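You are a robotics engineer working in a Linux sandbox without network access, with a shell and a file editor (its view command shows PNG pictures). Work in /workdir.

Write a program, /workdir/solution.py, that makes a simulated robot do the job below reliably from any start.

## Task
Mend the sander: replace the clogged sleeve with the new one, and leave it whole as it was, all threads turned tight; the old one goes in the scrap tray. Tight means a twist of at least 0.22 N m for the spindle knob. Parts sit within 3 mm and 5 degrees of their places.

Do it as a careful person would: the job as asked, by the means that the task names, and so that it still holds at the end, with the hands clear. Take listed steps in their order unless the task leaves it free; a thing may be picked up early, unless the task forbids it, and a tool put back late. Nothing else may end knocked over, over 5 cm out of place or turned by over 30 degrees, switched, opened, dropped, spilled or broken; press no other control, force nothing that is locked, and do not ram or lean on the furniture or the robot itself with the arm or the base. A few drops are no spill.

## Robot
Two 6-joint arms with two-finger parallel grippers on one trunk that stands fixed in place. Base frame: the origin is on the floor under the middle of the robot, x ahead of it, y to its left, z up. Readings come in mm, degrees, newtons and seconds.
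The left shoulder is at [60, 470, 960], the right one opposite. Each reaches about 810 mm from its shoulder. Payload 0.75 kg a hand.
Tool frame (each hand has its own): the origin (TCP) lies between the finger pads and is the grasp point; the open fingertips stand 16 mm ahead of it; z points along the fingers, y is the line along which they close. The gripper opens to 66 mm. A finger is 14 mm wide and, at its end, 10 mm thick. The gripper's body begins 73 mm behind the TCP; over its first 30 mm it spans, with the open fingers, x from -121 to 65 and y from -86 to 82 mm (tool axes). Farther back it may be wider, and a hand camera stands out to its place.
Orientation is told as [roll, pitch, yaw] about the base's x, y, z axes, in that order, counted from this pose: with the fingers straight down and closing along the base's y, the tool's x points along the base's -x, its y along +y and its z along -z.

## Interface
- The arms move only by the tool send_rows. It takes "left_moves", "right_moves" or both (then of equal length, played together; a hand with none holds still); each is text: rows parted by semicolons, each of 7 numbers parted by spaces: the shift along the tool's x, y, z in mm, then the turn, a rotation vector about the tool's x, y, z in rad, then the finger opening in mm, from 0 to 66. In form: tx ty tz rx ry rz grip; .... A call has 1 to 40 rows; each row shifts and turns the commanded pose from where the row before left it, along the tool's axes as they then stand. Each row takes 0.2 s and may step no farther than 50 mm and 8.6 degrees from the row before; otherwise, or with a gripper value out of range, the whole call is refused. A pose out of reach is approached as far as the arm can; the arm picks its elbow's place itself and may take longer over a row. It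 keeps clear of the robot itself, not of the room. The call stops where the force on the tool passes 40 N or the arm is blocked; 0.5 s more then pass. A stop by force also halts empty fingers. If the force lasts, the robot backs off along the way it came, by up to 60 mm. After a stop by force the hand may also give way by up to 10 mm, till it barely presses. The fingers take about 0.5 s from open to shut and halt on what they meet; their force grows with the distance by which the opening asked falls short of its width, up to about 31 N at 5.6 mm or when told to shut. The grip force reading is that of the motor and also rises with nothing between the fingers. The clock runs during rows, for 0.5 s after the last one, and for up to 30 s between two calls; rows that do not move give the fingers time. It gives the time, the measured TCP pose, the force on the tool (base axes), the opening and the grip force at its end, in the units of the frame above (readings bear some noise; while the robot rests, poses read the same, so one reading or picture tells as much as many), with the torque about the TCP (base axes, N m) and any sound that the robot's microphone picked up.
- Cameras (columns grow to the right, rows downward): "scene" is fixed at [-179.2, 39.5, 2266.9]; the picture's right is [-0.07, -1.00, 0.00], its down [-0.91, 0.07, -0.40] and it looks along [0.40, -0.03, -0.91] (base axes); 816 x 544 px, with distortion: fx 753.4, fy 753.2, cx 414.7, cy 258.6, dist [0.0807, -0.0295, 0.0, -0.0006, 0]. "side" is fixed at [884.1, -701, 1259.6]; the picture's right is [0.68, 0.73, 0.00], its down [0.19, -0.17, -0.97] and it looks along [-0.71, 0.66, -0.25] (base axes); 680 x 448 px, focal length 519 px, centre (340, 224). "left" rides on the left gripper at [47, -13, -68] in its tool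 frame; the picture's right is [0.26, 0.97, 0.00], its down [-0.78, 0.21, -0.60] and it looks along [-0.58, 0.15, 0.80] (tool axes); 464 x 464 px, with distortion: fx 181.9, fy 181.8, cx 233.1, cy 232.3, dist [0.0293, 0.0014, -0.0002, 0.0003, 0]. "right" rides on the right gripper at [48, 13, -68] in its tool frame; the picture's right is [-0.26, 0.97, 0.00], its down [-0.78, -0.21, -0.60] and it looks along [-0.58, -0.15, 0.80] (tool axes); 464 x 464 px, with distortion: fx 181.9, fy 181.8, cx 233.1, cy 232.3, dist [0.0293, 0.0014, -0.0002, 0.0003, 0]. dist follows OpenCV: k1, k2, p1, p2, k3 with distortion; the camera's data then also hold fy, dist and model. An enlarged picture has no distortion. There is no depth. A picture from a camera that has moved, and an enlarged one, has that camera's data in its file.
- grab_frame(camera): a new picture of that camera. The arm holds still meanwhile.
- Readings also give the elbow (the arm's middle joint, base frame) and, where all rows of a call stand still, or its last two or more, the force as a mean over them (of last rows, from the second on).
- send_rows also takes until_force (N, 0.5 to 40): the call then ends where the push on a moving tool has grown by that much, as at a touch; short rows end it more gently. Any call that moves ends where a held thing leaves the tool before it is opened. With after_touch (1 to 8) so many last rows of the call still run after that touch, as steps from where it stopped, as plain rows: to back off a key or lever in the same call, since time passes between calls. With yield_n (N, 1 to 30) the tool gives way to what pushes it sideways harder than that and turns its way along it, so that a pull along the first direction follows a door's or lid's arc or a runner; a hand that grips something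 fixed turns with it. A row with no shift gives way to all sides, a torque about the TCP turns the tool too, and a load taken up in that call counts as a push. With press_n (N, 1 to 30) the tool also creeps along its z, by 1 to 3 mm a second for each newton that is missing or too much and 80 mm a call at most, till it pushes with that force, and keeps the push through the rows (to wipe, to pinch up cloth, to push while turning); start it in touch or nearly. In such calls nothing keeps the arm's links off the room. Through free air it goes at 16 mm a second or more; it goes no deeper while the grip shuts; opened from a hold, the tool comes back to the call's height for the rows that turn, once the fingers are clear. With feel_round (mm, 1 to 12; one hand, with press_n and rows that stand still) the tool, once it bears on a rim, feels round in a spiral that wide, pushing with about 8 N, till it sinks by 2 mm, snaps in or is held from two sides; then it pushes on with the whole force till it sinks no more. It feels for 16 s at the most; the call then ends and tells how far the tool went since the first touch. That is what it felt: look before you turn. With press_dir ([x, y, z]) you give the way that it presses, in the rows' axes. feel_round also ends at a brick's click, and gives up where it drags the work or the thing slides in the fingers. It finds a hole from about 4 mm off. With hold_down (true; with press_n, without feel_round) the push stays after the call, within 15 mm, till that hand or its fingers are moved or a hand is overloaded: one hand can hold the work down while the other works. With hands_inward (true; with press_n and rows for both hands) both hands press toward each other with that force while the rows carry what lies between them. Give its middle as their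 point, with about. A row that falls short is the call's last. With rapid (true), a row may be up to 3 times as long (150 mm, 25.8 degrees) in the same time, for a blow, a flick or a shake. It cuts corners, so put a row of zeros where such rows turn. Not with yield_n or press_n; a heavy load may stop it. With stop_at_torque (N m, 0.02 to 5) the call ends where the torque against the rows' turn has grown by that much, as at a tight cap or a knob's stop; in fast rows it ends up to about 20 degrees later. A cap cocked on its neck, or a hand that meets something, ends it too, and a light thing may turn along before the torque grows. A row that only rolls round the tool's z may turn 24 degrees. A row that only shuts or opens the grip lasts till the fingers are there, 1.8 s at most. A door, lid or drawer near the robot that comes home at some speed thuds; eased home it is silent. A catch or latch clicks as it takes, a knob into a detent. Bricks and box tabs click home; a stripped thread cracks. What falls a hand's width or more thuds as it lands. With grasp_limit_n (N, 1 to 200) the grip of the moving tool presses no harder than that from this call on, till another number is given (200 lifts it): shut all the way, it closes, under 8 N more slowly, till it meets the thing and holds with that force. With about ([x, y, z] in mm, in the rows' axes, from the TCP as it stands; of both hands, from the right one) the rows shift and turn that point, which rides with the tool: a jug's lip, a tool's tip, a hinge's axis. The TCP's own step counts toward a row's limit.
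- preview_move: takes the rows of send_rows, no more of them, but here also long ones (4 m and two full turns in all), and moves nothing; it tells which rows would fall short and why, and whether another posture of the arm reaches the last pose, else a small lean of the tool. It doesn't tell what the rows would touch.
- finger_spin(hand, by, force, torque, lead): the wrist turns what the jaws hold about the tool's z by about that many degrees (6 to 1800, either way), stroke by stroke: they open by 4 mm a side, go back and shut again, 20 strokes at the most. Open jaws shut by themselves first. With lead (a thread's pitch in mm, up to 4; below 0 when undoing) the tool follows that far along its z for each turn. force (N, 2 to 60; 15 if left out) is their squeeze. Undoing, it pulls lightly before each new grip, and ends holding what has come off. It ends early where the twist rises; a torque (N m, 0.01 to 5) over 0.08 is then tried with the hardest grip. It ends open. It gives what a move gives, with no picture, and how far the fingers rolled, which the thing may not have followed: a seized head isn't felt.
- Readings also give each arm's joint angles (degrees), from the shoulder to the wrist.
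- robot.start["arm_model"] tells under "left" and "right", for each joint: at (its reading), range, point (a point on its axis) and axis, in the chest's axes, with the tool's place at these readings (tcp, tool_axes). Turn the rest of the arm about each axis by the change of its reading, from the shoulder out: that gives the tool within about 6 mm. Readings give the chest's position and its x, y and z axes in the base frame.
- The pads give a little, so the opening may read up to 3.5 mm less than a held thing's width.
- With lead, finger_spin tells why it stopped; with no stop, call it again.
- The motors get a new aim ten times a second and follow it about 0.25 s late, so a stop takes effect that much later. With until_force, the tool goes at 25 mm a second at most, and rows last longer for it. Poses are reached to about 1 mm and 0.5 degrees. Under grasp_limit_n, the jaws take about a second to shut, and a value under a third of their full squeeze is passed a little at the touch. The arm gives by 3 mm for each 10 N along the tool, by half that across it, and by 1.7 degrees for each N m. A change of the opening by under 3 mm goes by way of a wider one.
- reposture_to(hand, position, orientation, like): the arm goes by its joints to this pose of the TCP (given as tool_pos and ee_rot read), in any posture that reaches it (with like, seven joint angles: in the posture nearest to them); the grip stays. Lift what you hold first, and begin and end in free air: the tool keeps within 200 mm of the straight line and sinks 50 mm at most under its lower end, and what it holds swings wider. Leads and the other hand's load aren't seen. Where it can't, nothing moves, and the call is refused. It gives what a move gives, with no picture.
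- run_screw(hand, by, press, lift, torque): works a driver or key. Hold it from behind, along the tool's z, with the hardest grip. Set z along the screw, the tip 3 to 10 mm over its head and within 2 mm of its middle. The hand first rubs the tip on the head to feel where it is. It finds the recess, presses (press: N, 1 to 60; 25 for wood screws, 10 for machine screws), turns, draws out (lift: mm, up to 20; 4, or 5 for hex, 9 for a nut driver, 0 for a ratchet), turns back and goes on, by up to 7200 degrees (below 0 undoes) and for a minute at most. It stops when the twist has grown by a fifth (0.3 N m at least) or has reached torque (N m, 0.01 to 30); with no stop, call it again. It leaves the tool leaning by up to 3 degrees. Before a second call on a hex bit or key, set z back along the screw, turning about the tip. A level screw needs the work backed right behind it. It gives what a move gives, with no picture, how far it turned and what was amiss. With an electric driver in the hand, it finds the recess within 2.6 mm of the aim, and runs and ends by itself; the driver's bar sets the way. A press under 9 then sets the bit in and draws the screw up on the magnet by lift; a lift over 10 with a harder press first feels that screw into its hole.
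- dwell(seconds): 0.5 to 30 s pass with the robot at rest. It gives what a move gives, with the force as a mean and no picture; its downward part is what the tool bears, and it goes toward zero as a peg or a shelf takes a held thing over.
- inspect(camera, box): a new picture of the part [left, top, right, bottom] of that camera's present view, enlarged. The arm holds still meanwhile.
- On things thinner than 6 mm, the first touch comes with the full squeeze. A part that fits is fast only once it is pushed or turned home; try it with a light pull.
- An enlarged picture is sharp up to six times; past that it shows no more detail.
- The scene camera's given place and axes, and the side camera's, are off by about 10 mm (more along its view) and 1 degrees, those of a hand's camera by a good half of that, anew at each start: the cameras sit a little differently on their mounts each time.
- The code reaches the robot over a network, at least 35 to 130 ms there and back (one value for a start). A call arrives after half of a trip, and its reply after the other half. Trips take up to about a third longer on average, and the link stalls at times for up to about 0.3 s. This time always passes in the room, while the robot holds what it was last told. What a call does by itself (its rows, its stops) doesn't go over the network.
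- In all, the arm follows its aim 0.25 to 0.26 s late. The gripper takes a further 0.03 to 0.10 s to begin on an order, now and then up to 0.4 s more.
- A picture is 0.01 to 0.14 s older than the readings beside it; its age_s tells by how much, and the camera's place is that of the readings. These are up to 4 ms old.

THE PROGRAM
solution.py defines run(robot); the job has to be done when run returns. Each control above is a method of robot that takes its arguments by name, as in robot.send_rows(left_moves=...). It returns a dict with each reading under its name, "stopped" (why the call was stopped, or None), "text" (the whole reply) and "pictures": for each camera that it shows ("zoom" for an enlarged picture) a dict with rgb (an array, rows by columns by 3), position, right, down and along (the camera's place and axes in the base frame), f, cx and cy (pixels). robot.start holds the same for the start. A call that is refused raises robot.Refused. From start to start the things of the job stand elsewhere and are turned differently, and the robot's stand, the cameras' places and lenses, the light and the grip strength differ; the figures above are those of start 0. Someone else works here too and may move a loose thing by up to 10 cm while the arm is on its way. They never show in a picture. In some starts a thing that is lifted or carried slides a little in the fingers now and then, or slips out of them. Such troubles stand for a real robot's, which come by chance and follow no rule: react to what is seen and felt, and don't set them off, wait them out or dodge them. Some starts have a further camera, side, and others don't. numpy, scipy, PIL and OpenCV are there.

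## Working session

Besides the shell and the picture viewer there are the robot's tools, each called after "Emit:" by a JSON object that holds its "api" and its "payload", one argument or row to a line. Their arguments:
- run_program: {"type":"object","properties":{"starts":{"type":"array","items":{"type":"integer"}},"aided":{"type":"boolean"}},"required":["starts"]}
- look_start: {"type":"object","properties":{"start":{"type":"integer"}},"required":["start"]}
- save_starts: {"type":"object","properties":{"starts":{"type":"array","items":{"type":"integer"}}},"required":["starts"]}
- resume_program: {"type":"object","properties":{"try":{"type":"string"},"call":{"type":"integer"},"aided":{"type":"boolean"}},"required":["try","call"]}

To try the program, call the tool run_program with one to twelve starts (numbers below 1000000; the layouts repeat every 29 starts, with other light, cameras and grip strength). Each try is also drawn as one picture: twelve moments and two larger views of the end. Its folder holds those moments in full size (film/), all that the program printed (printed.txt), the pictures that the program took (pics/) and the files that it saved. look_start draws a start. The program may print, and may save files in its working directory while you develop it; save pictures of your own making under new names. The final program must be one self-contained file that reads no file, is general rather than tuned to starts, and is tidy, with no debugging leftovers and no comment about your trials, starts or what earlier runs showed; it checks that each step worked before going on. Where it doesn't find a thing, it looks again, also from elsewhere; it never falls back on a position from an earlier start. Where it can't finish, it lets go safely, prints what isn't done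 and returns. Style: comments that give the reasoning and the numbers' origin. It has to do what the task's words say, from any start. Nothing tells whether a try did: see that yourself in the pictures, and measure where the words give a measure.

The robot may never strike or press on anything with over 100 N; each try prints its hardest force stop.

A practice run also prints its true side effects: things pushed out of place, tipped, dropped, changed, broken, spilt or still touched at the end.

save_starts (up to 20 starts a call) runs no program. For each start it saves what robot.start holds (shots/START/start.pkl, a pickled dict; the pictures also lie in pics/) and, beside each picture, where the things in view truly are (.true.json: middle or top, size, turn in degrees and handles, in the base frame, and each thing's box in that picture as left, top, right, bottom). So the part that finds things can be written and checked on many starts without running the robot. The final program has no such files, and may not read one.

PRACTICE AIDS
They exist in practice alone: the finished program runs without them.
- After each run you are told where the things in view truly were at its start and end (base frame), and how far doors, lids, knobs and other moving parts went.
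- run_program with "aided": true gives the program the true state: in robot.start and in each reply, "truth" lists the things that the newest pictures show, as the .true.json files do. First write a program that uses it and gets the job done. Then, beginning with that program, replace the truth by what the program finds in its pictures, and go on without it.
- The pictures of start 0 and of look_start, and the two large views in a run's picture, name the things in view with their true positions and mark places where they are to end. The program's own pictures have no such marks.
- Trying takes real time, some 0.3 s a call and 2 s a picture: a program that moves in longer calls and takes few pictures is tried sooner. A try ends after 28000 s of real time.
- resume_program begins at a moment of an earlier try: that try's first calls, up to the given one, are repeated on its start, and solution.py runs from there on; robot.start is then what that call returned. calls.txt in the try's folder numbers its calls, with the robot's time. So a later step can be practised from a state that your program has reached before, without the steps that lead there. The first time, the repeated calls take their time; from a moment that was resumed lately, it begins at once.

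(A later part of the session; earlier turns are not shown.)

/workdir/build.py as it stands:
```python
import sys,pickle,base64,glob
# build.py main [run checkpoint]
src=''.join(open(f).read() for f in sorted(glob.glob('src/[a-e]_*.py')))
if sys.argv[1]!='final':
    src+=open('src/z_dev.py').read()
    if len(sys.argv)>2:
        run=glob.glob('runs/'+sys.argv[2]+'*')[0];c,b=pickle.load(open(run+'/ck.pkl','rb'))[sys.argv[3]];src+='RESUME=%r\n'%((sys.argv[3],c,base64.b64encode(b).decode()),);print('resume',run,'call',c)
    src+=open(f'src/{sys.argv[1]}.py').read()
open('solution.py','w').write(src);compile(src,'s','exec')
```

```bash
cd /workdir && sed -n 420,600p src/d_job.py; cat src/z_dev.py src/m1.py
```

```text
            return SPINDLE
        if self.tray is not None and norm((part.place - self.tray)[:2]) < TRAY_WIDTH / 2 and part.place[2] < BENCH + 20:
            return TRAY
        return TABLE if norm(part.place - SPOT[part.shape]) < 12 else None

    def carry(self, part, goal):
        """Takes a part one leg of its way. The left arm serves the spindle and the right one the tray;
        what one cannot reach, the other first brings to its spot on the table."""
        spot = np.array(SPOT[part.shape], float)
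        last = self.right if goal is TRAY else self.left
        if goal is TRAY and self.tray is None:
            self.find_tray()
        if part.pose is None:
            self.search(self.right, part)
        destination = {TRAY: self.tray, TABLE: spot, SPINDLE: UP * SEAT[part.shape]}[goal]
        arm = next((arm for arm in (self.left, self.right) if arm.held), None)
        if arm is None:
            arms = [last, self.left if last is self.right else self.right]
            if part.mounted:
                arms = [self.left]
            elif part.place[2] < -20:
                arms.sort(key=lambda arm: part.place[1] * -arm.side)
            arm = next((arm for arm in arms if self.plan(arm, part, destination if arm is last else spot)[0] < 1000), None)
            if arm is None:
                raise Trouble("neither arm can take the %s" % part.name)
            self.call_up(arm)
            self.busy = arm
            self.pick(arm, part, destination if arm is last else spot)
        if arm is not last or goal is TABLE:
            self.put_down(arm, spot, 1)
        elif goal is TRAY:
            self.put_down(arm, self.tray, 10)
        else:
            self.thread_on(arm)

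    def recover(self, arm, part):
        """After a mishap: draws back, and finds out whether the part is still held or where it is."""
        if arm.held and arm.gap > 2 * part.shape.radius - 6:
            self.rise(arm, arm.tool, max(10, CLEAR - part.place[2]) if norm(part.place[:2]) < 15 else 25)
            if self.check_grasp(arm, arm.look(part.corners(10))):
                return
        if arm.opening < part.opening - 3:
            arm.grip(part.opening)
        arm.held = arm.grasp = None
        self.rise(arm, arm.tool, 30)
        self.search(arm, part)

    def bring(self, part, goal):
        for _ in range(8):
            try:
                self.carry(part, goal)
            except Mishap as mishap:
                print("Trying again:", mishap)
                self.recover(self.busy, part)
            part.mounted = self.whereabouts(part) is SPINDLE
            if self.whereabouts(part) is goal:
                return
        raise Trouble("the %s does not get to the %s" % (part.name, goal))

    # ------------------------------------------------------------ the knob

    def knob_pose(self, roll):
        """The tool over the knob, as upright as the arm reaches, with the TCP in the star's middle."""
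        arm, place = self.left, UP * (self.knob.place[2] + 12)
        for tilt in np.arange(0, 15, 0.5):
            axes = about_z(arm.towards(place)) @ about_y(-rad(tilt)) @ DOWN
            if arm.joints_for(pose(place, axes))[2] > rad(30):
                break
        return pose(place, axes @ about_z(rad(roll)))

    def reach_for_knob(self):
        arm, knob = self.left, self.knob
        towards = arm.towards([0, 0, 0])
        self.call_up(arm)
        self.travel(arm, hand_pose(UP * (knob.place[2] + 42), towards, 18))
        arm.grip(56)
        self.watch(arm, knob)
        arm.settle(hand_pose(UP * (knob.place[2] + 18), towards, 12), (2, 3, 2))
        self.watch(arm, knob)
        arm.settle(self.knob_pose(0), (1.5, 3, 1.5))
        self.watch(arm, knob)

    def take_knob(self, roll):
        """Rolls the open hand to about this angle, so that a lobe points straight at a finger, and grips."""
        arm = self.left
        roll += (deg(arm.towards([0, 0, 0]) - yaw_of(self.knob.pose)) + 90 - roll + 18) % 36 - 18
        arm.roll(roll - deg(turn_of(inv(self.knob_pose(0)) @ arm.tool @ upright([0, 0, 0], -arm.joints[5]))[2] + arm.joints[5]))
        arm.settle(self.knob_pose(roll), (1.5, 3, 2), np.zeros(3), 4)
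        arm.grip(0, SQUEEZE[KNOB])
        if not 33 < arm.gap < 41:
            raise Mishap("the fingers did not close on the knob")

    def stroke(self, degrees, **options):
        turned = self.left.roll(degrees, **options)
        self.knob.pose = upright(self.knob.place + UP * -PITCH * turned / 360, yaw_of(self.knob.pose) - rad(turned))
        return turned

    def free_knob(self):
        """Opens the fingers and measures the knob's height over its seat."""
        self.left.grip(54)
        self.watch(self.left, self.knob)
        return self.knob.place[2] - SEAT[KNOB]

    def leave_knob(self):
        arm = self.left
        arm.roll(-deg(arm.joints[5]))
        arm.settle(hand_pose(UP * (self.knob.place[2] + 36), arm.towards([0, 0, 0]), 18))

    def unscrew(self):
        """Turns the knob back till it has stopped rising for two strokes: it then lies loose on the stud."""
        self.reach_for_knob()
        heights = []
        while len(heights) < 3 or heights[-1] - heights[-3] > 0.7 or heights[-1] < THREAD - 1.5:
            if len(heights) > 16:
                raise Trouble("the knob does not come loose")
            self.take_knob(144)
            self.stroke(-288)
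            heights.append(self.free_knob())
        self.leave_knob()

    def tighten(self):
        arm = self.left
        self.reach_for_knob()
        height = self.knob.place[2] - SEAT[KNOB]
        for _ in range(16):
            self.take_knob(-144)
            if height > THREAD - 1.5:
                arm.move(shifted(arm.tool, -5 * UP))
            if height > 1.8:
                self.stroke(288, stride=18, stop_at_torque=0.25)
            else:
                self.stroke(288, stride=3, stop_at_torque=0.15)
            if arm.stopped:
                for k in range(14):
                    self.stroke(1.5)
                    if abs(arm.twist) > 0.4:
                        break
                height = self.free_knob()
                break
            height = self.free_knob()
        self.leave_knob()


PITCH, THREAD = 1.25, 7.4


# ================================================================ development hooks
import pickle, time as _time, sys as _sys, traceback as _tb, base64 as _b64
np.set_printoptions(suppress=True, linewidth=200, precision=2)
_F = open("trace.txt", "w"); _FITS = []; _ST = dict(calls=0, time=0, truth={}, depth=0)
def T(*a): print("%5.1f #%d" % (_ST["time"], _ST["calls"]), "  " * _ST["depth"], *a, file=_F, flush=True)
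def f1(v, n=1): return "[" + ",".join("%.*f" % (n, x) for x in np.ravel(v)) + "]"
class Spy:
    def __init__(s, r):
        s.r = r; s.start = r.start; s.Refused = r.Refused; s.note(r.start)
    def note(s, got):
        _ST["time"] = got.get("time", _ST["time"])
        for t in got.get("truth") or []: _ST["truth"][t["name"]] = t
    def __getattr__(s, n):
        def call(**k):
            got = getattr(s.r, n)(**k); _ST["calls"] += 1; s.note(got)
            if got.get("stopped"): T("STOP", got["stopped"][:150])
            return got
        return call
_vi = View.__init__
def _v(s, pic): _vi(s, pic); s.pic = pic
View.__init__ = _v
def _rec(name):
    f = getattr(Outline, name)
    def g(s, *a, **k):
        out = f(s, *a, **k)
        _FITS.append(dict(call=_ST["calls"], pic=s.view.pic, pieces=[(getattr(h, "name", None) or h.gap, p) for h, p in s.pieces], blockers=[(getattr(h, "name", None) or h.gap, p) for h, p in s.blockers], expected=a[0], out=out))
        d = step_of(inv(a[0]) @ out[0]); _ST["fit"] = "%.2f/%d d%s%s" % (out[1], out[2], f1(d[:3]), f1(deg(d[3:])))
        return out
    setattr(Outline, name, g)
_rec("fit")
def _tr(name):
    t = _ST["truth"].get({"washer": "drum washer", "collar": "spacer collar", "knob": "spindle knob"}.get(name, name)); s = _ST["truth"].get("spindle sander")
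    if not t or not s: return ""
    W = pose([*s["centre"][:2], 966], about_z(rad(s["yaw"] + 90))); p = apply(inv(W), t["centre"]); p[2] = (t["foot_top_z"][0] - 966) if t["tilt"] < 2 else p[2] - t["size"][2] / 2
    return "TRUE%s y%d t%s" % (f1(p, 0), (t["yaw"] - s["yaw"] - 90) % 72, t["tilt"])
def _pp(p): return "%s %s y%d l%.1f %s" % (p.name, f1(p.place), deg(yaw_of(p.pose)) % 72, lean(p.pose), _tr(p.name))
def _as(a): return "tip%s gap %.1f/%.0f F%s tw%.2f q%s" % (f1(apply(a.tool, TIP)), a.gap, getattr(a, "gf", 0), f1(a.force, 0), a.twist, f1(deg(a.joints), 0))
def _wrap(cls, name, after=None, before=False):
    if not hasattr(cls, name): return
    f = getattr(cls, name)
    def g(s, *a, **k):
        if before: T(name.upper(), *[x.name for x in a if isinstance(x, Part)], *[x.hand for x in a if isinstance(x, Arm)])
        c0 = _ST["calls"]; _ST["depth"] += before; _ST["fit"] = ""
        try: out = f(s, *a, **k)
        finally: _ST["depth"] -= before
        if after: T(name, after(s, out, _ST["calls"] - c0, *a))
        return out
    setattr(cls, name, g)
_wrap(Job, "sight", lambda s, o, n, arm, *a: "%s %s patch%s" % (o, _ST["fit"], f1(arm.patch[:3])))
_wrap(Job, "spot", lambda s, o, n, arm, v, p, *a: "%s %s %s" % (o, _ST["fit"], _pp(p)))
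_wrap(Job, "check_grasp", lambda s, o, n, arm, *a: "%s %s %s" % (o, _ST["fit"], _pp(arm.held)))
_wrap(Arm, "settle", lambda s, o, n, g, w=0, p=TIP, *a: "%s n=%d %s %s" % (o, n, f1(s.miss(g, p)), _as(s)))
_wrap(Arm, "grip", lambda s, o, n, *a: _as(s))
_wrap(Job, "stroke", lambda s, o, n, *a: "%.0f %s" % (o, _as(s.left)))
_wrap(Job, "lower", lambda s, o, n, arm, *a: "n=%d %.1f at%s %s" % (n, o, f1(arm.carried), _as(arm)))
_wrap(Job, "feel_in", lambda s, o, n, arm, *a: "%s n=%d at%s %s" % (o, n, f1(arm.carried), _as(arm)))
_wrap(Job, "search", lambda s, o, n, arm, p: "n=%d %s" % (n, _pp(p)))
_wrap(Job, "find_tray", lambda s, o, n: "n=%d %s" % (n, f1(s.tray)))
_wrap(Job, "plan", lambda s, o, n, arm, p, *a: "%s cost %.1f heading %.0f (%.0f) tilt %d" % (arm.hand, o[0], deg(o[1]), deg(arm.towards(p.place)), o[2]))
_mi = Trouble.__init__
def _m(s, *a): _mi(s, *a); T("!!!", type(s).__name__, *a)
Trouble.__init__ = _m
_ar = Arm.read
def _r(s, reply): _ar(s, reply); s.gf = reply[s.hand + "_grip_force"]
Arm.read = _r
_wrap(Job, "rise", lambda s, o, n, arm, *a: "n=%d %s" % (n, _as(arm)))
_wrap(Job, "take_bearings", lambda s, o, n, arm, *a: "mount%s zero%s" % (f1(arm.mount[:3, 3]), f1(deg(arm.zero))))
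for _n in "pick put_down thread_on unscrew tighten recover rest".split(): _wrap(Job, _n, None, True)
import io as _io
_SHAPES = dict(SLEEVE=SLEEVE, WASHER=WASHER, COLLAR=COLLAR, KNOB=KNOB, Job=Job, Arm=Arm, Part=Part, Camera=Camera, View=View)
class _P(pickle.Pickler):
    def persistent_id(s, o):
        if isinstance(o, Spy): return "robot"
        if isinstance(o, np.ndarray) and o.size > 5000: return "none"
        return next((k for k, v in _SHAPES.items() if v is o), None)
_CK = {}
def checkpoint(job, name):
    b = _io.BytesIO(); _P(b).dump(job); _CK[name] = (_ST["calls"], b.getvalue()); T("CHECKPOINT", name, "zero", f1(deg(job.left.zero)), f1(deg(job.right.zero)))
def restore(robot, blob):
    class U(pickle.Unpickler):
        def persistent_load(s, k): return robot if k == "robot" else _SHAPES.get(k)
    return U(_io.BytesIO(_b64.b64decode(blob))).load()
def finish():
    for f in _FITS:
        if "rgb" in f["pic"] and "png" not in f["pic"]: f["pic"]["png"] = cv2.imencode(".png", f["pic"]["rgb"])[1]
    for f in _FITS: f["pic"].pop("rgb", None)
    pickle.dump(_FITS, open("fits.pkl", "wb")); pickle.dump(_CK, open("ck.pkl", "wb"))
RESUME = None
def run(robot):
    robot=Spy(robot)
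    if RESUME: job=restore(robot,RESUME[2]);_ST['calls']=RESUME[1]
    else: job=Job(robot)
    def look(): job.survey();job.find_tray();job.search(job.right,job.new)
    steps=[('look',look),('unscrew',job.unscrew),('pk',lambda:job.bring(job.knob,TABLE)),('pc',lambda:job.bring(job.collar,TABLE)),('pw',lambda:job.bring(job.washer,TABLE)),('ps',lambda:job.bring(job.old,TRAY)),
      ('bs',lambda:job.bring(job.new,SPINDLE)),('bw',lambda:job.bring(job.washer,SPINDLE)),('bc',lambda:job.bring(job.collar,SPINDLE)),('bk',lambda:job.bring(job.knob,SPINDLE)),('tight',job.tighten),('end',lambda:job.rest(job.left))]
    go=not RESUME
    try:
        for n,f in steps:
            go=go or n==RESUME[0]
            if go: checkpoint(job,n);f()
        print('done')
    except Exception as e: T(_tb.format_exc());print(n,repr(e))
    finish()
```

```bash
cd /workdir && cat src/b_vision.py
```

```text
# ---------------------------------------------------------------- shapes

class Shape:
    """A thing that stands along its own z. Solids (radius, from, to) hide what is behind them;
    rims (radius, height, slack) and walls (radius, from, to, slack) are the edges it shows.
    Slack is how far, in mm, an edge may lie from the model."""

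    def __init__(self, name, height, solids, rims, walls):
        self.name, self.height, self.solids, self.rims, self.walls = name, height, solids, rims, walls
        self.radius = max(solid[0] for solid in solids)

    def edges(self, eye):
        """Rows of point, tangent and slack, as seen from this place in the shape's frame."""
        out = [np.zeros((0, 7))]
        for radius, z, slack in self.rims:
            a = np.linspace(0, 2 * np.pi, int(14 + 1.6 * radius), endpoint=False)
            out.append(rows(radius * np.cos(a), radius * np.sin(a), z, -np.sin(a), np.cos(a), 0, slack))
        for radius, low, high, slack in self.walls:
            z = np.linspace(low + 1.5, high - 1.5, int(3 + (high - low) / 4))
            graze = np.arccos(min(1.0, radius / max(norm(eye[:2]), 1e-6)))
            for a in heading(eye) + np.array([-graze, graze]):
                out.append(rows(radius * np.cos(a), radius * np.sin(a), z, 0, 0, 1, slack))
        return self.unhidden(np.vstack(out), eye)

    def unhidden(self, edges, eye):
        return edges[~self.hides(edges[:, :3], eye)]

    def hides(self, points, eye, margin=-0.1):
        """Which points lie behind a solid, its radius grown by the margin. The ends are drawn in a little,
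        which spares the edges that lie on them."""
        hidden = np.zeros(len(points), bool)
        way = eye - points
        rise = np.where(abs(way[:, 2]) < 1e-6, 1e-6, way[:, 2])
        nearest = -(points[:, :2] * way[:, :2]).sum(1) / ((way[:, :2] ** 2).sum(1) + 1e-9)
        for radius, low, high in self.solids:
            inset = 0.1 if margin < 0 else 1.0
            a, b = (low + inset - points[:, 2]) / rise, (high - inset - points[:, 2]) / rise
            first, last = np.maximum(np.minimum(a, b), 0), np.minimum(np.maximum(a, b), 1)
            at = np.clip(nearest, first, last)[:, None]
            hidden |= (first < last) & (norm(points[:, :2] + at * way[:, :2], axis=1) < radius + margin)
        return hidden

    def distance(self, points):
        """How near these points come to the shape, or to what it stands on."""
        across = norm(points[:, :2], axis=1)
        return min(np.hypot(np.maximum(across - radius, 0), np.maximum(points[:, 2] - high, 0)).min()
                   for radius, _, high in self.solids)


def rows(*columns):
    return np.stack(np.broadcast_arrays(*columns), 1).astype(float)


class Star(Shape):
    """The knob: five lobes, one of them along its x, over a round hub. Being black, the star shows
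    its outline only: the lower edge of the flanks that face the eye, the upper edge of the others."""
    MEAN, LOBE, LOW, HIGH = 17.03, 2.71, 8.7, 19.45

    def edges(self, eye):
        a = np.linspace(0, 2 * np.pi, 90, endpoint=False)
        flat = (self.MEAN + self.LOBE * np.cos(5 * a))[:, None] * np.c_[np.cos(a), np.sin(a)]
        along = np.roll(flat, -1, 0) - np.roll(flat, 1, 0)
        along /= norm(along, axis=1, keepdims=True)
        facing = ((eye[:2] - flat) * np.c_[along[:, 1], -along[:, 0]]).sum(1) > 0
        z = np.where(facing, self.LOW, self.HIGH)
        # An edge belongs to the outline only if the sight line misses the star at its other face.
        other = flat + (eye[:2] - flat) * ((self.LOW + self.HIGH - 2 * z) / (eye[2] - z + 1e-6))[:, None]
        clear = norm(other, axis=1) > self.MEAN + self.LOBE * np.cos(5 * np.arctan2(other[:, 1], other[:, 0]))
        return np.vstack([super().edges(eye), rows(*flat.T, z, *along.T, 0, 0.2)[clear]])


class Table(Shape):
    """The sander's square table, its red ring, and the drum and stud that stand on it."""
    HALF = 99.7

    def edges(self, eye):
        t, h = np.linspace(-0.92, 0.92, 24) * self.HALF, self.HALF
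        sides = [rows(s * h, t, 0, 0, 1, 0, 0.8) for s in (-1, 1)] + [rows(t, s * h, 0, 1, 0, 0, 0.8) for s in (-1, 1)]
        return np.vstack([super().edges(eye), self.unhidden(np.vstack(sides), eye)])

    def hides(self, points, eye, margin=-0.1):
        crossing = points[:, :2] + (eye[:2] - points[:, :2]) * points[:, 2:] / (points[:, 2:] - eye[2] + 1e-9)
        under = (points[:, 2] < -15) & (abs(crossing).max(1, initial=0) < self.HALF)
        return under | super().hides(points, eye, margin)


RING, DRUM_TOP, STUD_TOP, BENCH = 41.95, 76, 114, -78
TRAY_WIDTH, TRAY_HEIGHT, TRAY_FLOOR = 130, 30, 4
SANDER = Table("sander", 114, [(25, 0, 72), (23, 72, 76), (3.86, 76, 114)],
               [(RING, 0, 0.1), (25, 0, 0.3), (23, 76, 0.6)], [(25, 0, 72, 0.15), (3.86, 77, 113, 0.15)])
SLEEVE = Shape("sleeve", 76, [(27.7, 0, 76)], [(27.7, 0, 0.5), (27.7, 76, 0.1), (25.25, 76, 0.1)], [(27.7, 0, 76, 0.15)])
WASHER = Shape("washer", 9, [(28, 0, 9)], [(28, 0, 0.15), (28, 9, 0.1), (4.5, 9, 0.1)], [(28, 0, 9, 0.1)])
COLLAR = Shape("collar", 14, [(10.95, 0, 14)], [(10.95, 0, 0.1), (10.95, 14, 0.1), (4.5, 14, 0.1)], [(10.95, 0, 14, 0.1)])
KNOB = Star("knob", 20, [(9, 0, 8), (19.75, 8, 19.5)], [(9, 0, 0.3), (4.55, 19.6, 0.2)], [(9, 0, 8, 0.2)])

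KNOB_BULK = Shape("knob", 20, [(11, 0, 8), (21, 8, 24)], [], [])  # where its turn and height are not known

FINGER_X = 3.4


class Fingers:
    """The two fingers in the tool frame: wedges that widen from a 10 mm wide tip, 16 mm ahead of
    the TCP. Corner points are (x, y outward of the pad, z), measured from their outlines."""
    TIP_OUT, TIP_NEAR, TIP_FAR = (5.13, 1.05, 16), (5.13, 0.05, 16), (-5.13, 0.05, 16)
    BACK_OUT, BACK_FAR = (12.67, 20.34, -25), (-19.9, 4.06, -25)

    radius = 40

    def __init__(self, gap):
        self.gap = gap

    def edges(self, eye=None):
        """Tangents run so that the edge's normal in the picture points away from the finger."""
        out = []
        for side in (-1, 1):
            for a, b, way, at in ((self.TIP_OUT, self.BACK_OUT, 1, np.linspace(0.08, 1, 24)),
                                  (self.TIP_NEAR, self.TIP_FAR, -1, np.linspace(0.2, 0.8, 8)),
                                  (self.TIP_FAR, self.BACK_FAR, -1, np.linspace(0.08, 1, 24))):
                a, b = [np.array([x + FINGER_X, side * (self.gap / 2 + y), z]) for x, y, z in (a, b)]
                out.append(rows(*(a + np.outer(at, b - a)).T, *(side * way * (b - a) / norm(b - a)), 0.1))
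        return np.vstack(out)

    def hides(self, points, eye, margin):
        hidden = np.zeros(len(points), bool)
        for side in (-1, 1):
            corner = np.array([FINGER_X, side * self.gap / 2, 16])
            faces = np.array([[0, 0, 1], [0, -side, 0], [0, side, 0.47], [1, 0, 0.18], [-1, 0, 0.36]])
            limits = np.array([margin, -0.3, 1.1 + margin, 5.2 + margin, 5.2 + margin])
            start, end = (points - corner) @ faces.T - limits, (eye - corner) @ faces.T - limits
            cross = start / np.where(start == end, 1e-9, start - end)
            first = np.where(start > 0, np.where(end > 0, 2, cross), 0).max(1)
            last = np.where((end > 0) & (start <= 0), cross, 1).min(1)
            hidden |= first < last
        return hidden


# ---------------------------------------------------------------- pictures

RED, GREEN = 0, 1


def sample(image, at):
    flat = np.asarray(at, np.float32).reshape(-1, 2)
    out = np.zeros((len(flat),) + image.shape[2:], np.float32)
    for k in range(0, len(flat), 30000):  # remap takes no more than 32767 columns
        part = flat[None, k:k + 30000]
        out[k:k + 30000] = cv2.remap(image, part, None, cv2.INTER_LINEAR, borderMode=cv2.BORDER_REPLICATE)[0]
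    return out.reshape(at.shape[:-1] + image.shape[2:])


class View:
    """A picture with its lens. Points are in the camera's frame: right, down, along."""

    def __init__(self, picture):
        self.rgb = picture["rgb"].astype(np.float32)
        self.size = np.array(self.rgb.shape[1::-1])
        self.focal = np.array([picture["f"], picture.get("fy", picture["f"])])
        self.centre = np.array([picture["cx"], picture["cy"]]) - 0.5
        self.dist = np.array(picture.get("dist", np.zeros(5)), float)
        axes = np.array([picture["right"], picture["down"], picture["along"]]).T
        self.told = pose(picture["position"], Rotation.from_matrix(axes).as_matrix())
        self.tone = 16 * np.sqrt(self.rgb + 4)  # gives edges in the shade the weight of lit ones
        self.cached_field = None

    def shrunk(self, factor):
        """The same picture with fewer pixels, for searching in long strides."""
        if factor < 1.2:
            return self
        small = copy.copy(self)
        small.size = np.round(self.size / factor).astype(int)
        small.rgb, small.tone = [cv2.resize(image, tuple(small.size.tolist()), interpolation=cv2.INTER_AREA)
                                 for image in (self.rgb, self.tone)]
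        scale = small.size / self.size
        small.focal, small.centre, small.cached_field = self.focal * scale, (self.centre + 0.5) * scale - 0.5, None
        return small

    def pixels(self, points):
        x, y = np.moveaxis(points[..., :2] / np.maximum(points[..., 2:], 1e-3), -1, 0)
        k1, k2, p1, p2, k3 = self.dist
        r = np.minimum(x * x + y * y, 6)
        bent = [x * k + 2 * p1 * x * y + p2 * (r + 2 * x * x), y * k + p1 * (r + 2 * y * y) + 2 * p2 * x * y]
        return np.clip(np.stack(bent, -1) * self.focal + self.centre, -1e4, 1e4)

    def rays(self, pixels):
        pixels = np.asarray(pixels, float)
        ray = np.concatenate([(pixels - self.centre) / self.focal, np.ones(pixels.shape[:-1] + (1,))], -1)
        for _ in range(8):
            ray[..., :2] += (pixels - self.pixels(ray)) / self.focal
        return ray

    def inside(self, pixels, margin=3):
        return ((pixels > margin) & (pixels < self.size - 1 - margin)).all(-1)

    def project(self, placed, edges):
        """Pixels and unit normals of edges that belong to a thing at this pose."""
        at = self.pixels(apply(placed, edges[:, :3]))
        along = self.pixels(apply(placed, edges[:, :3] + 0.1 * edges[:, 3:6])) - at
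        along /= norm(along, axis=1, keepdims=True) + 1e-9
        return at, np.c_[along[:, 1], -along[:, 0]]

    def tint(self, channel):
        """How far one colour stands over the other two, whatever the brightness."""
        own, total = self.rgb[..., channel], self.rgb.sum(2)
        return cv2.GaussianBlur(255 * (1.5 * own - total / 2) / (total + 30), (0, 0), 0.7)

    def shows(self, channel):
        """Where one colour leads both others clearly. Wood is reddish too, but far more green than blue."""
        rgb = cv2.GaussianBlur(self.rgb, (0, 0), 0.8)
        others = np.delete(rgb, channel, 2)
        lead = rgb[..., channel] - others.max(2) - (np.ptp(others, axis=2) if channel == RED else 0)
        return lead > (0.10 if channel == RED else 0.025) * (rgb.sum(2) + 30)

    def blobs(self, channel):
        """The outlines of the patches in which one colour stands out, the largest first."""
        mask = cv2.morphologyEx(self.shows(channel).astype(np.uint8), cv2.MORPH_OPEN, np.ones((3, 3), np.uint8))
        found = [c for c in cv2.findContours(mask, cv2.RETR_EXTERNAL, cv2.CHAIN_APPROX_NONE)[0] if cv2.contourArea(c) > 40]
        return [c[:, 0].astype(np.float32) for c in sorted(found, key=cv2.contourArea, reverse=True)]

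    def on_plane(self, camera, pixels, height):
        """Where the rays of these pixels meet a level plane, the camera having this pose."""
        way = self.rays(pixels) @ camera[:3, :3].T
        return camera[:3, 3] + way * (height - camera[2, 3]) / np.minimum(way[..., 2:], -0.05)

    def field(self):
        """The direction of the edge at each pixel (as cosine and sine of twice its angle), near 1 in
        length for any clear edge, so that a faint one counts as much as a strong one."""
        if self.cached_field is None:
            image = cv2.GaussianBlur(self.tone, (0, 0), 0.8)
            gx, gy = cv2.Sobel(image, -1, 1, 0) / 8, cv2.Sobel(image, -1, 0, 1) / 8
            xx, yy, xy = [cv2.GaussianBlur(g.mean(2), (0, 0), 0.8) for g in (gx * gx, gy * gy, gx * gy)]
            self.cached_field = cv2.GaussianBlur(np.dstack([xx - yy, 2 * xy]) / (xx + yy + 3)[..., None], (0, 0), 1.3)
        return self.cached_field

    def find_edges(self, at, normals, reach, image=None):
        """Along each normal, the offset and strength of the best edge within reach. With an image of
        one channel, only edges that rise along the normal count."""
        offsets = np.arange(-reach - 3, reach + 3.01, 0.5)
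        line = at[:, None] + offsets[:, None] * normals[:, None]
        beside = (normals[:, ::-1] * [1, -1])[:, None]
        profile = sum(sample(self.tone if image is None else image, line + k * beside) for k in (-1.5, 0, 1.5)) / 3
        slope = 2 * gaussian_filter1d(profile, 1.4, axis=1, order=1)
        slope = (np.sqrt((slope ** 2).mean(2)) if image is None else slope)[:, 4:-4]
        offsets = offsets[5:-5]
        before, here, after = slope[:, :-2], slope[:, 1:-1], slope[:, 2:]
        merit = np.where((here >= before) & (here > after), np.sqrt(np.maximum(here, 0)), 0)
        best = (merit * np.exp(-0.5 * (offsets / reach) ** 2)).argmax(1)
        a, b, c, found = [x[np.arange(len(best)), best] for x in (before, here, after, merit)]
        return offsets[best] + 0.25 * (a - c) / np.minimum(a - 2 * b + c, -1e-6) * (found > 0), found ** 2


class Outline:
    """The edges that a thing shows to a camera. Its pieces are (shape, pose in the thing's frame);
    the things that may stand in the way are (shape, pose in the camera's frame)."""

    def __init__(self, view, pieces, blockers=()):
        self.view, self.pieces, self.blockers = view, pieces, list(blockers)

    def visible(self, placed):
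        eye, out = inv(placed)[:3, 3], []
        for shape, at in self.pieces:
            edges = shape.edges(apply(inv(at), eye))
            play = 0 if shape is self.pieces[0][0] else 0.35  # the later pieces sit loosely on the first
            edges = np.c_[apply(at, edges[:, :3]), edges[:, 3:6] @ at[:3, :3].T, np.maximum(edges[:, 6], play)]
            for other, there in self.pieces:
                if other is not shape:
                    edges = edges[~other.hides(apply(inv(there), edges[:, :3]), apply(inv(there), eye))]
            out.append(edges)
        edges = np.vstack(out)
        points = apply(placed, edges[:, :3])
        seen = (points[:, 2] > 15) & self.view.inside(self.view.pixels(points))
        for shape, at in self.blockers:
            seen &= ~shape.hides(apply(inv(at), points), inv(at)[:3, 3], 0.4)
        return edges[seen]

    def scores(self, placed, steps):
        """How well the edges agree with the picture after each of these small steps (1 at best)."""
        edges = self.visible(placed)
        if len(edges) < 12:
            return np.zeros(len(steps))
        _, n = self.view.project(placed, edges)
        doubled = np.c_[n[:, 0] ** 2 - n[:, 1] ** 2, 2 * n[:, 0] * n[:, 1]]
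        moved = edges[:, :3] @ turn(steps[:, 3:]).transpose(0, 2, 1) + steps[:, None, :3]
        at = self.view.pixels(apply(placed, moved))
        return ((sample(self.view.field(), at) * doubled).sum(2) * self.view.inside(at)).mean(1)

    def matches(self, placed, reach):
        """Pairs the edges with those of the picture. Gives how far they miss at any pose, in units of
        their uncertainty, and how strong the picture's edges are."""
        view, edges = self.view, self.visible(placed)
        if len(edges) < 12:
            return (lambda trial: np.zeros(0)), np.zeros(0)
        at, normals = view.project(placed, edges)
        offset, strength = view.find_edges(at, normals, reach)
        target = at + offset[:, None] * normals
        sigma = np.hypot(0.35, edges[:, 6] * view.focal[0] / apply(placed, edges[:, :3])[:, 2])
        return (lambda trial: ((view.pixels(apply(trial, edges[:, :3])) - target) * normals).sum(1) / sigma), strength

    def refine(self, placed, expected, spread, reaches=(4, 2.5, 2), closer=None):
        """Pulls the edges onto those of the picture (and of a closer one from the same place), the pose
        being held to the expected one within the spread (mm and rad). Gives the pose, the share of
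        edges that were met, and their number."""
        outlines = [self] + ([Outline(closer, self.pieces, self.blockers)] if closer else [])
        for reach in reaches:
            misses, strength = zip(*[outline.matches(placed, reach) for outline in outlines])
            strength = np.concatenate(strength)
            if not len(strength):
                return placed, 0.0, 0

            def miss(trial):
                return np.concatenate([each(trial) for each in misses])

            for _ in range(4):
                r = miss(placed)
                slopes = np.stack([(miss(placed @ step(1e-4 * x)) - r) / 1e-4 for x in np.eye(6)], 1)
                # Neighbouring points share their errors, so four of them count as one.
                weight = np.clip((strength - 1) / 4, 0, 1) / (1 + (r / (0.6 * reach)) ** 2) ** 2 / 4
                pull = step_of(inv(expected) @ placed) / spread ** 2
                placed = placed @ step(-np.linalg.solve(slopes.T @ (weight[:, None] * slopes) + np.diag(spread ** -2.0),
                                                        slopes.T @ (weight * r) + pull))
            met = (abs(miss(placed)) < 1.8) & (strength > 2)
        return placed, met.mean(), met.sum()

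    def fit(self, expected, spread, steps, stride=1.5, leads=4):
        """Refines the few most promising steps from the expected pose and keeps the best. The steps lie
        a stride apart, so they are tried on a picture in which a stride is about three pixels."""
        shape, at = self.pieces[0]
        depth = max(apply(expected @ at, [0, 0, shape.height / 2])[2], 50)
        coarse = Outline(self.view.shrunk(stride * self.view.focal[0] / depth / 3), self.pieces, self.blockers)
        scores, fits = coarse.scores(expected, steps), []
        scaled = steps * [1, 1, 1, *[shape.radius * 2] * 3]
        for lead in range(leads + 1):
            # Most often nothing has moved, so the step nearest to none is always given a try.
            best = norm(scaled, axis=1).argmin() if lead == 1 else scores.argmax()
            placed = expected @ step(steps[best])
            if coarse.view is not self.view:
                placed = coarse.refine(placed, expected, spread, (2.5, 1.5))[0]
            fits.append(self.refine(placed, expected, spread))
            scores[norm(scaled - scaled[best], axis=1) < 1.5 * stride] = -1
            if fits[-1][1] > 0.9:
                break
        return max(fits, key=lambda fit: fit[1] * np.sqrt(fit[2]))


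def find_ring(view, expected, degrees, stride=0.6):
    """Swings and scales the sander's expected pose about the camera till its ring is red inside and
    grey outside. Gives that pose and the step in redness."""
    red, eye = np.clip(view.tint(RED), 15, 60), inv(expected)[:3, 3]
    a = np.linspace(0, 2 * np.pi, 48, endpoint=False)
    circle = RING * np.c_[np.cos(a), np.sin(a), 0 * a]
    circle = circle[~Shape("stack", 0, [(31, 0, 86), (24, 100, 120)], [], []).hides(circle, eye)]
    if len(circle) < 8:
        return expected, 0.0
    swings = turn(rad(lattice(span(degrees, stride), span(degrees, stride), [0])))
    best = (0.0, expected)
    for scale in 1 + span(degrees / 100, 0.04):
        scaled = pose(scale * expected[:3, 3], expected[:3, :3])
        inner, outer = [view.pixels(apply(scaled, k * circle) @ swings.transpose(0, 2, 1)) for k in (0.95, 1.05)]
        contrast = ((sample(red, inner) - sample(red, outer)) * view.inside(outer)).mean(1)
        if contrast.max() > best[0]:
            best = (contrast.max(), pose(apply(pose(axes=swings[contrast.argmax()]), scaled[:3, 3]), expected[:3, :3]))
    return best[1], best[0]


def find_sander(outline, expected, degrees):
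    """The ring fixes the table's middle; all other edges then fix how the table is turned about it."""
    placed, contrast = find_ring(outline.view, expected, degrees + 2)
    if contrast < 8:
        return expected, 0.0, 0
    ring = Outline(outline.view, [(Shape("ring", 0, [(31, 0, 86)], [(RING, 0, 0.1)], []), pose())], outline.blockers)
    placed = ring.refine(placed, placed, np.r_[10, 10, 10, rad([0.5, 0.5, 0.1])], (4, 2.5))[0]
    stride = max(0.6, degrees / 8)
    steps = lattice([0], [0], [0], rad(span(degrees, stride)), rad(span(degrees, stride)), rad(span(degrees, 1.5 * stride)))
    return outline.fit(placed, np.r_[5, 5, 5, rad([degrees] * 3) / 2], steps)


def survey_sander(outline):
    """The sander anywhere in a picture whose camera knows which way is up. Each red patch is tried as
    the ring, whose width gives the distance; the table may be turned any way. Gives its pose or None."""
    view, fits = outline.view, []
    for blob in view.blobs(RED)[:12]:
        centre, radius = cv2.minEnclosingCircle(blob)
        expected = pose(view.rays(centre) * RING * view.focal[0] / radius, view.told[:3, :3].T)
        expected, contrast = find_ring(view, expected, 0.6, 0.15)
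        for yaw in rad(span(40, 10)) if contrast > 15 else ():
            turned = expected @ upright([0, 0, 0], yaw)
            grid = lattice(span(0.06, 0.01), rad(span(5, 1)))
            steps = np.c_[grid[:, :1] * inv(turned)[:3, 3], np.zeros((len(grid), 2)), grid[:, 1]]
            fits.append(outline.fit(turned, np.r_[40, 40, 60, rad([1, 1, 10])], steps, leads=1))
    placed, share, count = max(fits, key=lambda fit: fit[1] * fit[2], default=(None, 0, 0))
    return placed if share > 0.6 and count > 120 else None


def find_tray(view, camera):
    """The middle of the tray's floor, or None. Cast on the bench and on the plane of the rim, its green
    silhouette gives two shadows; what they share is its footprint, which must be a square of its size."""
    blobs = view.blobs(GREEN)[:12]
    middles = [view.on_plane(camera, blob.mean(0), BENCH) for blob in blobs]
    for blob, middle in zip(blobs, middles):
        pieces = [other for other, at in zip(blobs, middles) if norm(at - middle) < TRAY_WIDTH]
        for points in (blob, np.vstack(pieces)):
            shadows = [cv2.convexHull(view.on_plane(camera, points, z)[:, :2].astype(np.float32))
                       for z in (BENCH, BENCH + TRAY_HEIGHT)]
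            area, footprint = cv2.intersectConvexConvex(*shadows)
            if area > 0.6 * TRAY_WIDTH ** 2:
                centre, sides, _ = cv2.minAreaRect(footprint)
                if all(abs(side - TRAY_WIDTH) < 15 for side in sides) and norm(centre) < 800:
                    return np.r_[centre, BENCH + TRAY_FLOOR]
    return None


def scan(outline, camera, around, reach):
    """Poses in which a part may stand on the sander's table or on the bench, within reach of a place,
    the likeliest first. A part looks much the same within a cell of 35 mm."""
    shape, view = outline.pieces[0][0], outline.view
    yaws = rad([0, 18, 36, 54]) if shape is KNOB else [0]
    coarse = Outline(view.shrunk(view.focal[0] / norm(camera[:3, 3] - around) / 1.2), outline.pieces, outline.blockers)
    steps, leads = lattice(span(17.5, 2.5), span(17.5, 2.5), *[[0]] * 4), []
    for x, y in around[:2] + lattice(*[span(reach, 35)] * 2):
        out = max(abs(x), abs(y)) - Table.HALF
        for z in [0] * bool(out < 15) + [BENCH] * bool(out > -40):
            for yaw in yaws:
                placed = inv(camera) @ upright([x, y, z], yaw)
                if placed[2, 3] > 30 and view.inside(view.pixels(placed[:3, 3]), -40):
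                    scores = coarse.scores(placed, steps) * len(coarse.visible(placed)) ** 0.25
                    leads.append((scores.max(), placed @ step(steps[scores.argmax()])))
    spread = np.r_[6, 6, 3, rad([1, 1, 15 if shape is KNOB else 0.01])]
    fits = [outline.fit(placed, spread, lattice(*[span(3, 1.5)] * 3, [0], [0], [0]), leads=1)
            for _, placed in sorted(leads, key=lambda lead: -lead[0])[:10]]
    return [camera @ placed for placed, share, count in sorted(fits, key=lambda fit: -fit[1] ** 2 * np.sqrt(fit[2]))
            if share > 0.72 and count >= 30]


def find_fingers(view, gap, mount):
    """Where the camera truly sits on the hand, from the dark fingers' outline. Gives that pose and
    the share of the outline that was met."""
    outline, expected = Outline(view, [(Fingers(gap), pose())]), inv(mount)
    edges = outline.visible(expected)
    _, normals = view.project(expected, edges)
    shifts = lattice(*[span(16, 2)] * 3)
    at = view.pixels(apply(expected, edges[:, :3] + shifts[:, None]))
    aside, grey = normals * view.focal[0] / 70, view.tone.mean(2)
    contrast = np.clip(sample(grey, at + aside) - sample(grey, at - aside), -50, 50).mean(1)
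    placed = expected @ pose(shifts[contrast.argmax()])
    placed, share, _ = outline.refine(placed, expected, np.r_[20, 20, 20, rad([0.3] * 3)], (6, 4, 2.5, 2))
    return inv(placed), share
```

```bash
cd /workdir && python build.py m1 && ls runs | tail -3
```

```text
016_start0
017_start0
018_start0
```

Emit:
{"api": "run_program", "payload": {
  "starts": [0],
  "aided": true
}}

```text
start 0: the program ran to its end; ended at 717 s after 658 calls; force stops 0; side effects: none; picture: runs/019_start0/film.png
truly, at the start (base frame, mm): spindle sander middle [357.0, 145.0, 984.0], turned -98.0 degrees; new sleeve middle [510.0, -16.0, 926.0], turned -87.0 degrees; drum washer middle [357.0, 145.0, 1047.0], turned -98.0 degrees; spacer collar middle [357.0, 145.0, 1059.0], turned -98.0 degrees; spindle knob middle [357.0, 145.0, 1076.0], turned -98.0 degrees; clogged sleeve middle [357.0, 145.0, 1004.0], turned -98.0 degrees; tray top [445.0, -232.0, 892.0], turned -83.0 degrees; scrap tray middle [445.0, -232.0, 903.0], turned -83.0 degrees; hand brush middle [590.0, -650.0, 939.0], turned -85.0 degrees
truly, at the end (base frame, mm): spindle sander middle [356.0, 145.0, 984.0], turned -98.0 degrees; new sleeve middle [357.0, 145.0, 1004.0], turned -62.0 degrees; drum washer middle [356.0, 145.0, 1047.0], turned -95.0 degrees; spacer collar middle [356.0, 145.0, 1059.0], turned -98.0 degrees; spindle knob middle [356.0, 145.0, 1076.0], turned -70.0 degrees; clogged sleeve middle [423.0, -245.0, 930.0], turned -127.0 degrees; tray top [445.0, -232.0, 892.0], turned -83.0 degrees; scrap tray middle [445.0, -232.0, 903.0], turned -83.0 degrees; hand brush middle [590.0, -650.0, 939.0], turned -85.0 degrees
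done
```

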